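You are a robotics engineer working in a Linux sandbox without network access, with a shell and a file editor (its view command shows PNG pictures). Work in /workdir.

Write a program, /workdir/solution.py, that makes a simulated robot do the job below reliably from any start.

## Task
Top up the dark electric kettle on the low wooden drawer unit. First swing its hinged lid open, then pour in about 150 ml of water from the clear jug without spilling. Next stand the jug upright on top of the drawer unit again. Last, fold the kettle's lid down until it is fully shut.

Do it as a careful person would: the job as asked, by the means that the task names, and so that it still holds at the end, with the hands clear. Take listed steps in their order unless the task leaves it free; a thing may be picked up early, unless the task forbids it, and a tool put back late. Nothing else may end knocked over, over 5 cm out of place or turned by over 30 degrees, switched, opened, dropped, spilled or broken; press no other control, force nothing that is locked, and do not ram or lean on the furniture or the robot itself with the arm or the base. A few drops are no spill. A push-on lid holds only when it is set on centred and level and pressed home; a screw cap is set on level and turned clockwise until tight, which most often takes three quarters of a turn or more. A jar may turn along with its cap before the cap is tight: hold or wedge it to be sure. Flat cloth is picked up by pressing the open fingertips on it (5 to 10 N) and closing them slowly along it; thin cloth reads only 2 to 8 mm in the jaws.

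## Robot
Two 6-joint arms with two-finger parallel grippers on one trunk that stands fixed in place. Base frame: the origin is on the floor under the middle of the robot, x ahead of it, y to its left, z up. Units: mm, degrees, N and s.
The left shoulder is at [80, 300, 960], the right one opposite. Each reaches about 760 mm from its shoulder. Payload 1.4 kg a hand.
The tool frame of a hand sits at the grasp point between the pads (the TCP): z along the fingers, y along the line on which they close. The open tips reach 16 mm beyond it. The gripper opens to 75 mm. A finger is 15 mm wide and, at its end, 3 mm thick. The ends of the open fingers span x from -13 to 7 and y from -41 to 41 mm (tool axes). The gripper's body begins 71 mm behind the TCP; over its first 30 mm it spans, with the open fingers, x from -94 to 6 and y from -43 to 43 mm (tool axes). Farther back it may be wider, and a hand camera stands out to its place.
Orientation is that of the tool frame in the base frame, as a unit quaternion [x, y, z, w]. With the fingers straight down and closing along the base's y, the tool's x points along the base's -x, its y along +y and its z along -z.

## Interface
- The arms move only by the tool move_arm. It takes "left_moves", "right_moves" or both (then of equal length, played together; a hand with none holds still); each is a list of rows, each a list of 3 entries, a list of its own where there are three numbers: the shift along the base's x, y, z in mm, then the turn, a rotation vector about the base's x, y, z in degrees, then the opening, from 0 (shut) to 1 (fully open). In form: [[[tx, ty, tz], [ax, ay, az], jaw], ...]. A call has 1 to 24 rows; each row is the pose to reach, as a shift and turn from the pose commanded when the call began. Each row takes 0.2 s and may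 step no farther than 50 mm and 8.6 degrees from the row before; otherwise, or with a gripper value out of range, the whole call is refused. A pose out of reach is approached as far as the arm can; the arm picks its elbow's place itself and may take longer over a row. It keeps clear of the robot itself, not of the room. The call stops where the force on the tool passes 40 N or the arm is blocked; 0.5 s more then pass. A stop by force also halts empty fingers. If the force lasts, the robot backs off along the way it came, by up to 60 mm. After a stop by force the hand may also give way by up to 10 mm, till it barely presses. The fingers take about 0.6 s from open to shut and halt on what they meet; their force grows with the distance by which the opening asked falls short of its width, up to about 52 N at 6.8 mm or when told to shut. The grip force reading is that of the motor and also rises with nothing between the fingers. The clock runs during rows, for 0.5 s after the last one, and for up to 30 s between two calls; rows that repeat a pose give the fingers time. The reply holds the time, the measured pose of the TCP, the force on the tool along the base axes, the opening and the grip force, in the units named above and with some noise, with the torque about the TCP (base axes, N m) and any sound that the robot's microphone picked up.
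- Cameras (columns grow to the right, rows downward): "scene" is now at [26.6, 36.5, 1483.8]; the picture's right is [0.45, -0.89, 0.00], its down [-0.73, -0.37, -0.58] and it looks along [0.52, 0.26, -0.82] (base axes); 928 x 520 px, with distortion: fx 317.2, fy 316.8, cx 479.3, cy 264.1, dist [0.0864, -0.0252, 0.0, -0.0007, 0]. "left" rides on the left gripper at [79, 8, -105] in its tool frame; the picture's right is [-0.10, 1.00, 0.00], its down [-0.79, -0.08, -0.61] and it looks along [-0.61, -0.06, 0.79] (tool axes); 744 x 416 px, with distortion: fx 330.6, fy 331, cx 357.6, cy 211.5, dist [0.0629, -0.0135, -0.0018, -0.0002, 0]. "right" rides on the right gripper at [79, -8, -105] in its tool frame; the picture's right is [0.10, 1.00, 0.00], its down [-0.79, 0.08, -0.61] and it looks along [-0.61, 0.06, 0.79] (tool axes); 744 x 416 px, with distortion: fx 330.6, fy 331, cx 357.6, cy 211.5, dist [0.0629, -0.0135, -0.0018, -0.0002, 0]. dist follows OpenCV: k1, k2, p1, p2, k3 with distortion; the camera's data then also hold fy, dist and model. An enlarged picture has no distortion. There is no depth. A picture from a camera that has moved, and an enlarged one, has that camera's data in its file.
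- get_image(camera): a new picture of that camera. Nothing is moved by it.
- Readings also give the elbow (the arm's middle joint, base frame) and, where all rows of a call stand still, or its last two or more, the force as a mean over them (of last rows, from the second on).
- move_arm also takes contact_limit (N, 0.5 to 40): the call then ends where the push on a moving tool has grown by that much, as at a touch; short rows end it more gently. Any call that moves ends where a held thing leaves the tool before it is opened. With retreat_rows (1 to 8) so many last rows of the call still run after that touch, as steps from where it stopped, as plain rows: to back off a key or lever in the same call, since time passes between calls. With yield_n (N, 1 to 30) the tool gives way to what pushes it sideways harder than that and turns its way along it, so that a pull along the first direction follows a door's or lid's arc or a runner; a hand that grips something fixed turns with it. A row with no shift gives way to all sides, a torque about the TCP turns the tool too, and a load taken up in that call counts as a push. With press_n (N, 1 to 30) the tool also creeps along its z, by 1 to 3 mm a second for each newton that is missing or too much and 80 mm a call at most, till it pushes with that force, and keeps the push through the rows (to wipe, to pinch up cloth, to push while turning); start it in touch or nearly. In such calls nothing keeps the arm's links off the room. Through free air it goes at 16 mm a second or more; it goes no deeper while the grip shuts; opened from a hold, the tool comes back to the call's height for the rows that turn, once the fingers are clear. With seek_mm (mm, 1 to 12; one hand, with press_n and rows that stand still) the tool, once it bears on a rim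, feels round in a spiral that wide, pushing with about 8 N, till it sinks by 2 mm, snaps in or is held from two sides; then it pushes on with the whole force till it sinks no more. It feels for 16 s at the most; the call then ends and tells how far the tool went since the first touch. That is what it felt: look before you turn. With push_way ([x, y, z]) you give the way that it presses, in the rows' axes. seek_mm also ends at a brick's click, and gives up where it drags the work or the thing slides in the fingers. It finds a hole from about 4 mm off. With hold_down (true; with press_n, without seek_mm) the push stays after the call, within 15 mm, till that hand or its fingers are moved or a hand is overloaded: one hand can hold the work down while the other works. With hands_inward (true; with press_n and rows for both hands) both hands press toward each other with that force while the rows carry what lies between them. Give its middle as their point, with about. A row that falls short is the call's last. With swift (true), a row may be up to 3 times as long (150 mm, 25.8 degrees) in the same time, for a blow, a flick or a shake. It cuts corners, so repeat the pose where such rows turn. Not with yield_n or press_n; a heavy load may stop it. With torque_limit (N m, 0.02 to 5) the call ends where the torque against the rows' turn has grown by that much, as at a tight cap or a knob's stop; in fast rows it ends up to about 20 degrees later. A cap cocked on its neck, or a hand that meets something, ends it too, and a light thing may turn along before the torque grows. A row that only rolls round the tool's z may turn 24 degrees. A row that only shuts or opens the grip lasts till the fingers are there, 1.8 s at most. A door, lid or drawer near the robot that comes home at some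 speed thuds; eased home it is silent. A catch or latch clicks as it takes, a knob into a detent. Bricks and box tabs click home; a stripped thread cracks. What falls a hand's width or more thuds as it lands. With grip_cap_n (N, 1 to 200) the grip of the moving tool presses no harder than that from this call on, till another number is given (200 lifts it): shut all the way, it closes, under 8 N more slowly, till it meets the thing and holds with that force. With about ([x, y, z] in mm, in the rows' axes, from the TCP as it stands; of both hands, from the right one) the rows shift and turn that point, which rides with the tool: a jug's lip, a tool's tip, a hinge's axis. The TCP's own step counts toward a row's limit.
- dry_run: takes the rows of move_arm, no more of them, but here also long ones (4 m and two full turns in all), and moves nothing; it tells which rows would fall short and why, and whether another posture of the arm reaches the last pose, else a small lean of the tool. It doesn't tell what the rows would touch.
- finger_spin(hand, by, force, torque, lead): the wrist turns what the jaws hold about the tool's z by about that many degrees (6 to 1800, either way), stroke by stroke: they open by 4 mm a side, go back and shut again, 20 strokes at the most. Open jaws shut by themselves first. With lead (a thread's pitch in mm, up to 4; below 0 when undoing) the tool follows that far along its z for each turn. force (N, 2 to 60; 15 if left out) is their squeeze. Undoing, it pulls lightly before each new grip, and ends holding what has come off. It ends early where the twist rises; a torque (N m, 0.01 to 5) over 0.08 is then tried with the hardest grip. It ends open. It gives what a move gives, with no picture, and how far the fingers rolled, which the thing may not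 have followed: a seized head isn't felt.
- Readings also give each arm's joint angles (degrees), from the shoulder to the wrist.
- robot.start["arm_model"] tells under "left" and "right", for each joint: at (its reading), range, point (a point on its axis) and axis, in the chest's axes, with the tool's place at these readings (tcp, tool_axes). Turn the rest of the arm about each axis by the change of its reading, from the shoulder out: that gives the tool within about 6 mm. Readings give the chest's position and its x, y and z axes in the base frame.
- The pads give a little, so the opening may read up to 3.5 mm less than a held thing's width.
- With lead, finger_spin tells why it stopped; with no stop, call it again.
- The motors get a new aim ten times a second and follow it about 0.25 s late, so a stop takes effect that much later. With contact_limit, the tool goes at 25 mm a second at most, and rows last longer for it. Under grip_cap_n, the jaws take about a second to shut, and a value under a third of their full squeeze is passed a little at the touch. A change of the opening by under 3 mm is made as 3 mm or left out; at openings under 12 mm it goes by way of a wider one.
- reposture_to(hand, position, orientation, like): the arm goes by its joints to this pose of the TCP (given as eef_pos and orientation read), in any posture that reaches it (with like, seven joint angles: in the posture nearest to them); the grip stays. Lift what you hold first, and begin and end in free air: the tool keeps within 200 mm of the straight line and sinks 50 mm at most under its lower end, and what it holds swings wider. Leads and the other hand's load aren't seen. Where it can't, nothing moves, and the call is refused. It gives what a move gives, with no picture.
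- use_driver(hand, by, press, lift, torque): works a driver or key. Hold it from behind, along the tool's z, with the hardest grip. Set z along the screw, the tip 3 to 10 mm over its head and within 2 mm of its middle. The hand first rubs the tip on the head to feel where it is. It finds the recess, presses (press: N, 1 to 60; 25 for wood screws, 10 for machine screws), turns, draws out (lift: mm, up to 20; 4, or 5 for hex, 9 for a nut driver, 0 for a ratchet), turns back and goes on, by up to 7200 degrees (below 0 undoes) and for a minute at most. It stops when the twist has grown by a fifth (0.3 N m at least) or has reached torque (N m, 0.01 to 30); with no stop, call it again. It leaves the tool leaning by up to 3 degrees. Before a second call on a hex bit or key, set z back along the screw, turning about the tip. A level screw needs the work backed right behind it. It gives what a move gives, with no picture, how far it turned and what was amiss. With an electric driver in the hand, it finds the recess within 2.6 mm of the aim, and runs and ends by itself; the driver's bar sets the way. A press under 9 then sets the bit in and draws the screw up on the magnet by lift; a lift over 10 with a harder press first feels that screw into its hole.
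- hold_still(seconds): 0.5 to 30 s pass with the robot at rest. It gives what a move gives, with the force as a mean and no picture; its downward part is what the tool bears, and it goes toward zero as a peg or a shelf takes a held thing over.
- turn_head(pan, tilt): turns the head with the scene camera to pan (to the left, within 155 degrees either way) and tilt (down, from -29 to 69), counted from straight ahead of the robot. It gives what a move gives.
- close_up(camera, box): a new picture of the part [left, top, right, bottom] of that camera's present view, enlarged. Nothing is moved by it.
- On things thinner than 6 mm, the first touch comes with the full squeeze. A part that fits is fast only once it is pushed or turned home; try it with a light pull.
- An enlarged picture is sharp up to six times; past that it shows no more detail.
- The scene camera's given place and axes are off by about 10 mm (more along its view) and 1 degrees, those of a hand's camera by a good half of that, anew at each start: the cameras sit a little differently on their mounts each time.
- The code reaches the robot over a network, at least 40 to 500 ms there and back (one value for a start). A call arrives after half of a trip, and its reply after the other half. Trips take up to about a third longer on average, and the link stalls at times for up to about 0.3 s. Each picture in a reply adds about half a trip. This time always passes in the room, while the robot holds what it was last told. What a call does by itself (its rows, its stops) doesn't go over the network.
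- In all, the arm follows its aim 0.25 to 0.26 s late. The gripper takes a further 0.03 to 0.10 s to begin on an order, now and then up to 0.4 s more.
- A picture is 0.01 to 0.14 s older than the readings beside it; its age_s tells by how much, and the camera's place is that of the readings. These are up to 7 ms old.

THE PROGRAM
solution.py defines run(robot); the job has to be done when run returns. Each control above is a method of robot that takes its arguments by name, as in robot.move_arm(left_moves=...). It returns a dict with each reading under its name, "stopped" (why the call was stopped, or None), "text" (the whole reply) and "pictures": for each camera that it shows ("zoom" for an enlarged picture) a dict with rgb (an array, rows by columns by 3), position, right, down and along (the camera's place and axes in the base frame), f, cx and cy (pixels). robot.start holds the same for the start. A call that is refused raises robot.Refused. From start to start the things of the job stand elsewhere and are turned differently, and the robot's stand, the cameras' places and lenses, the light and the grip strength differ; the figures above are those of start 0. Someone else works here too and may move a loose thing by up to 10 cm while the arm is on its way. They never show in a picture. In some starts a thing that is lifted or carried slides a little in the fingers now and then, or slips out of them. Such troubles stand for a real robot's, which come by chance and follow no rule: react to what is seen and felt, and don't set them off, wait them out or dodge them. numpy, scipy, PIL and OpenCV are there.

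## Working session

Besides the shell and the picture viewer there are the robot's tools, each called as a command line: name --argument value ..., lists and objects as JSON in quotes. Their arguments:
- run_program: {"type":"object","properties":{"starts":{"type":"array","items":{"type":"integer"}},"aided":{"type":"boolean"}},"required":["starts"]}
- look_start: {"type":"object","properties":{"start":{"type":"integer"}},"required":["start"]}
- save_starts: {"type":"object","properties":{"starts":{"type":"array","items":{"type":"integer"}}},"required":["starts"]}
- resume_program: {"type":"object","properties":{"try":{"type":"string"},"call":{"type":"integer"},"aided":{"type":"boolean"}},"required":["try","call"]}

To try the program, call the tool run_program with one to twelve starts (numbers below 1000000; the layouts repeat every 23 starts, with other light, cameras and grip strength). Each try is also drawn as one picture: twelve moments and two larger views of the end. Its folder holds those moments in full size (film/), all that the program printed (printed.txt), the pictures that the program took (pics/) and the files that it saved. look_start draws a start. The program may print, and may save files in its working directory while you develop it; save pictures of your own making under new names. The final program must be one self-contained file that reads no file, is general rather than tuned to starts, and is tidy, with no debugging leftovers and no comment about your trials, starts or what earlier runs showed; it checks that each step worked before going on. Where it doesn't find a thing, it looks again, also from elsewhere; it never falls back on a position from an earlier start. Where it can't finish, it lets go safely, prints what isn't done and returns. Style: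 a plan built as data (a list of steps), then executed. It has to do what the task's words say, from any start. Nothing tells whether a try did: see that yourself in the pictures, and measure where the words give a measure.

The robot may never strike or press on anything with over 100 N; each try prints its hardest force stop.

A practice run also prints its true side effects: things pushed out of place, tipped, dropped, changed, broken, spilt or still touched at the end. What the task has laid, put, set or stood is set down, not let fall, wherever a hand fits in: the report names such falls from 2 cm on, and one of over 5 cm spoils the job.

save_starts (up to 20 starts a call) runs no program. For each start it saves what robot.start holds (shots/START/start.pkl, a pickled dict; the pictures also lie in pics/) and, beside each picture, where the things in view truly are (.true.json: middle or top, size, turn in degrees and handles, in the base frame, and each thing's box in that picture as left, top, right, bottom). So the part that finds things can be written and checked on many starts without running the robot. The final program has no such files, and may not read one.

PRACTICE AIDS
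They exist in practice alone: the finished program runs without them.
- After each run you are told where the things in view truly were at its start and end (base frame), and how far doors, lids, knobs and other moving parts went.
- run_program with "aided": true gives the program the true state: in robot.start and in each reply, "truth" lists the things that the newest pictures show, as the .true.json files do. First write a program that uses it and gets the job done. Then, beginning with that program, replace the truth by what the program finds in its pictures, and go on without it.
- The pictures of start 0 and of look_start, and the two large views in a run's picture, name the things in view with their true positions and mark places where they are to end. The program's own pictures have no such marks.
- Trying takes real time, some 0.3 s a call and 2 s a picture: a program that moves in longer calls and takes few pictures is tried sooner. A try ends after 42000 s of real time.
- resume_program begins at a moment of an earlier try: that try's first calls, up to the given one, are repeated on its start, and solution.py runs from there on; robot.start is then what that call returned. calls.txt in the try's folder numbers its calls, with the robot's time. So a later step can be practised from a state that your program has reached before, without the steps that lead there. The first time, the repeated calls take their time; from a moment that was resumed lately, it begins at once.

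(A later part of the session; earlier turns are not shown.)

View /tmp/m.png

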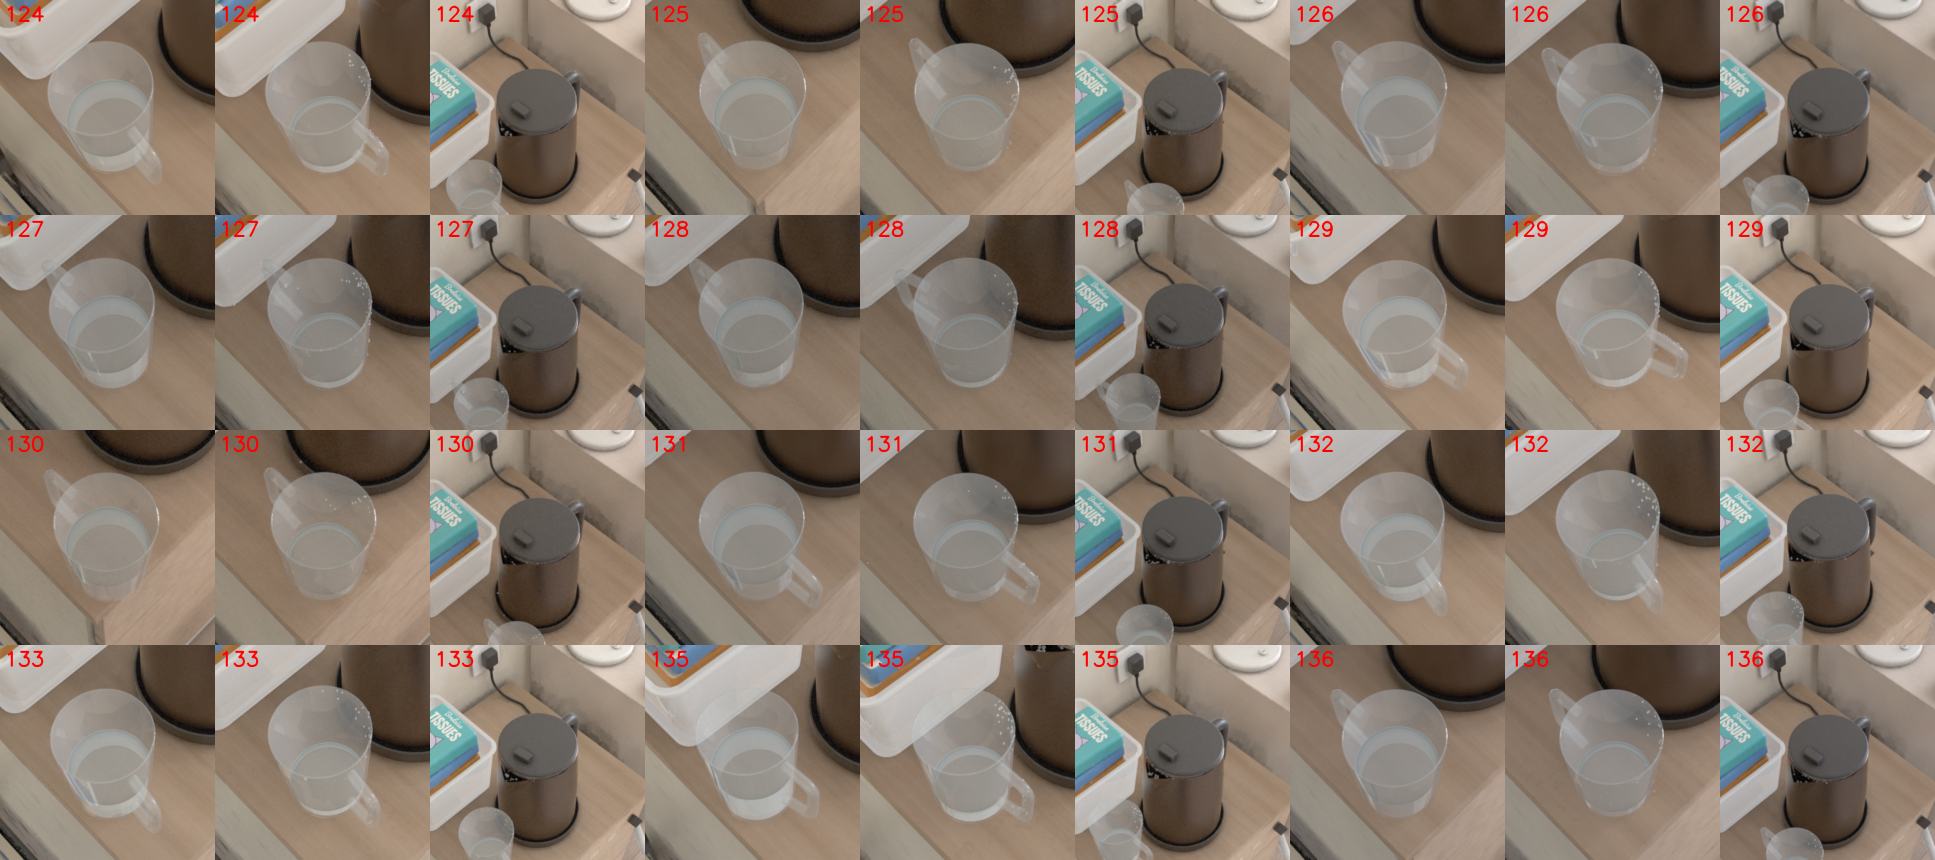

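```bash
cd /workdir && cmp main.py solution.py && cmp cand043.py solution.py && echo same && python -c "import ast;ast.parse(open('solution.py').read());print('parses')" && wc -l solution.py && grep -nE "open\(|pickle|imwrite|np\.save|np\.load|truth|\.json|time\.sleep" solution.py; grep -nE "^(import|from) " solution.py; tail -60 solution.py
```

```text
same
parses
1085 solution.py
775:    def lid_is_open(self):
10:from collections import namedtuple
11:from itertools import combinations, product
13:import cv2
14:import numpy as np
15:from scipy.optimize import brentq
16:from scipy.spatial.transform import Rotation
        if norm(gap(left.pose() @ self.held, self.stand)[0][:2]) > 50:
            self.carry(self.over_stand(240))
        left.skew = self.stand_skew.copy()
        self.see_jug_in_hand()
        self.carry(self.over_stand(40), within=3)
        self.see_jug_in_hand()
        for height in range(8, -23, -6):
            target = motion(Z * height) @ self.stand
            self.carry(target, 6)
            if gap(target, left.pose() @ self.held)[0][2] > 8:
                break
        self.held = None
        left.withdraw()


Stage = namedtuple("Stage", "goal reached steps")

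PLAN = [
    Stage("calibrate the hands' cameras", Job.cameras_are_known,
          [Job.calibrate_cameras]),
    Stage("open the lid", Job.lid_is_open,
          [Job.reach_for_spout, Job.grip_knob, Job.unlatch_lid, Job.raise_lid]),
    Stage("pour the water and stand the jug down", Job.water_is_poured,
          [Job.grip_jug, Job.lift_jug, Job.bring_jug_to_kettle, Job.pour, Job.stand_jug_down]),
    Stage("shut the lid", Job.lid_is_shut,
          [Job.grip_knob, Job.lower_lid, Job.press_lid_home]),
]
ATTEMPTS = 6


def attempt(job, steps):
    """Take the steps in turn; tells whether all of them worked."""
    try:
        for step in steps:
            step(job)
    except Trouble as trouble:
        print(f"Setback: {trouble}.")
        return False
    return True


def carry_out(job, stage):
    """Work through the stage's steps, from a fresh look each time, until its goal shows."""
    for _ in range(ATTEMPTS):
        if stage.reached(job):
            return
        attempt(job, stage.steps)
        require(any(attempt(job, [Job.clear_hands]) for _ in range(3)), "the hands could not be cleared")
    require(stage.reached(job), "the attempts are used up")


def run(robot):
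    job = Job(robot)
    for number, stage in enumerate(PLAN):
        try:
            carry_out(job, stage)
        except Trouble as trouble:
            print(f"Stopped, as {trouble}. Not done: {'; '.join(s.goal for s in PLAN[number:])}.")
            return
    print(f"Done: about {job.first_volume - job.volume:.0f} ml poured, the jug stands, the lid is shut.")
```

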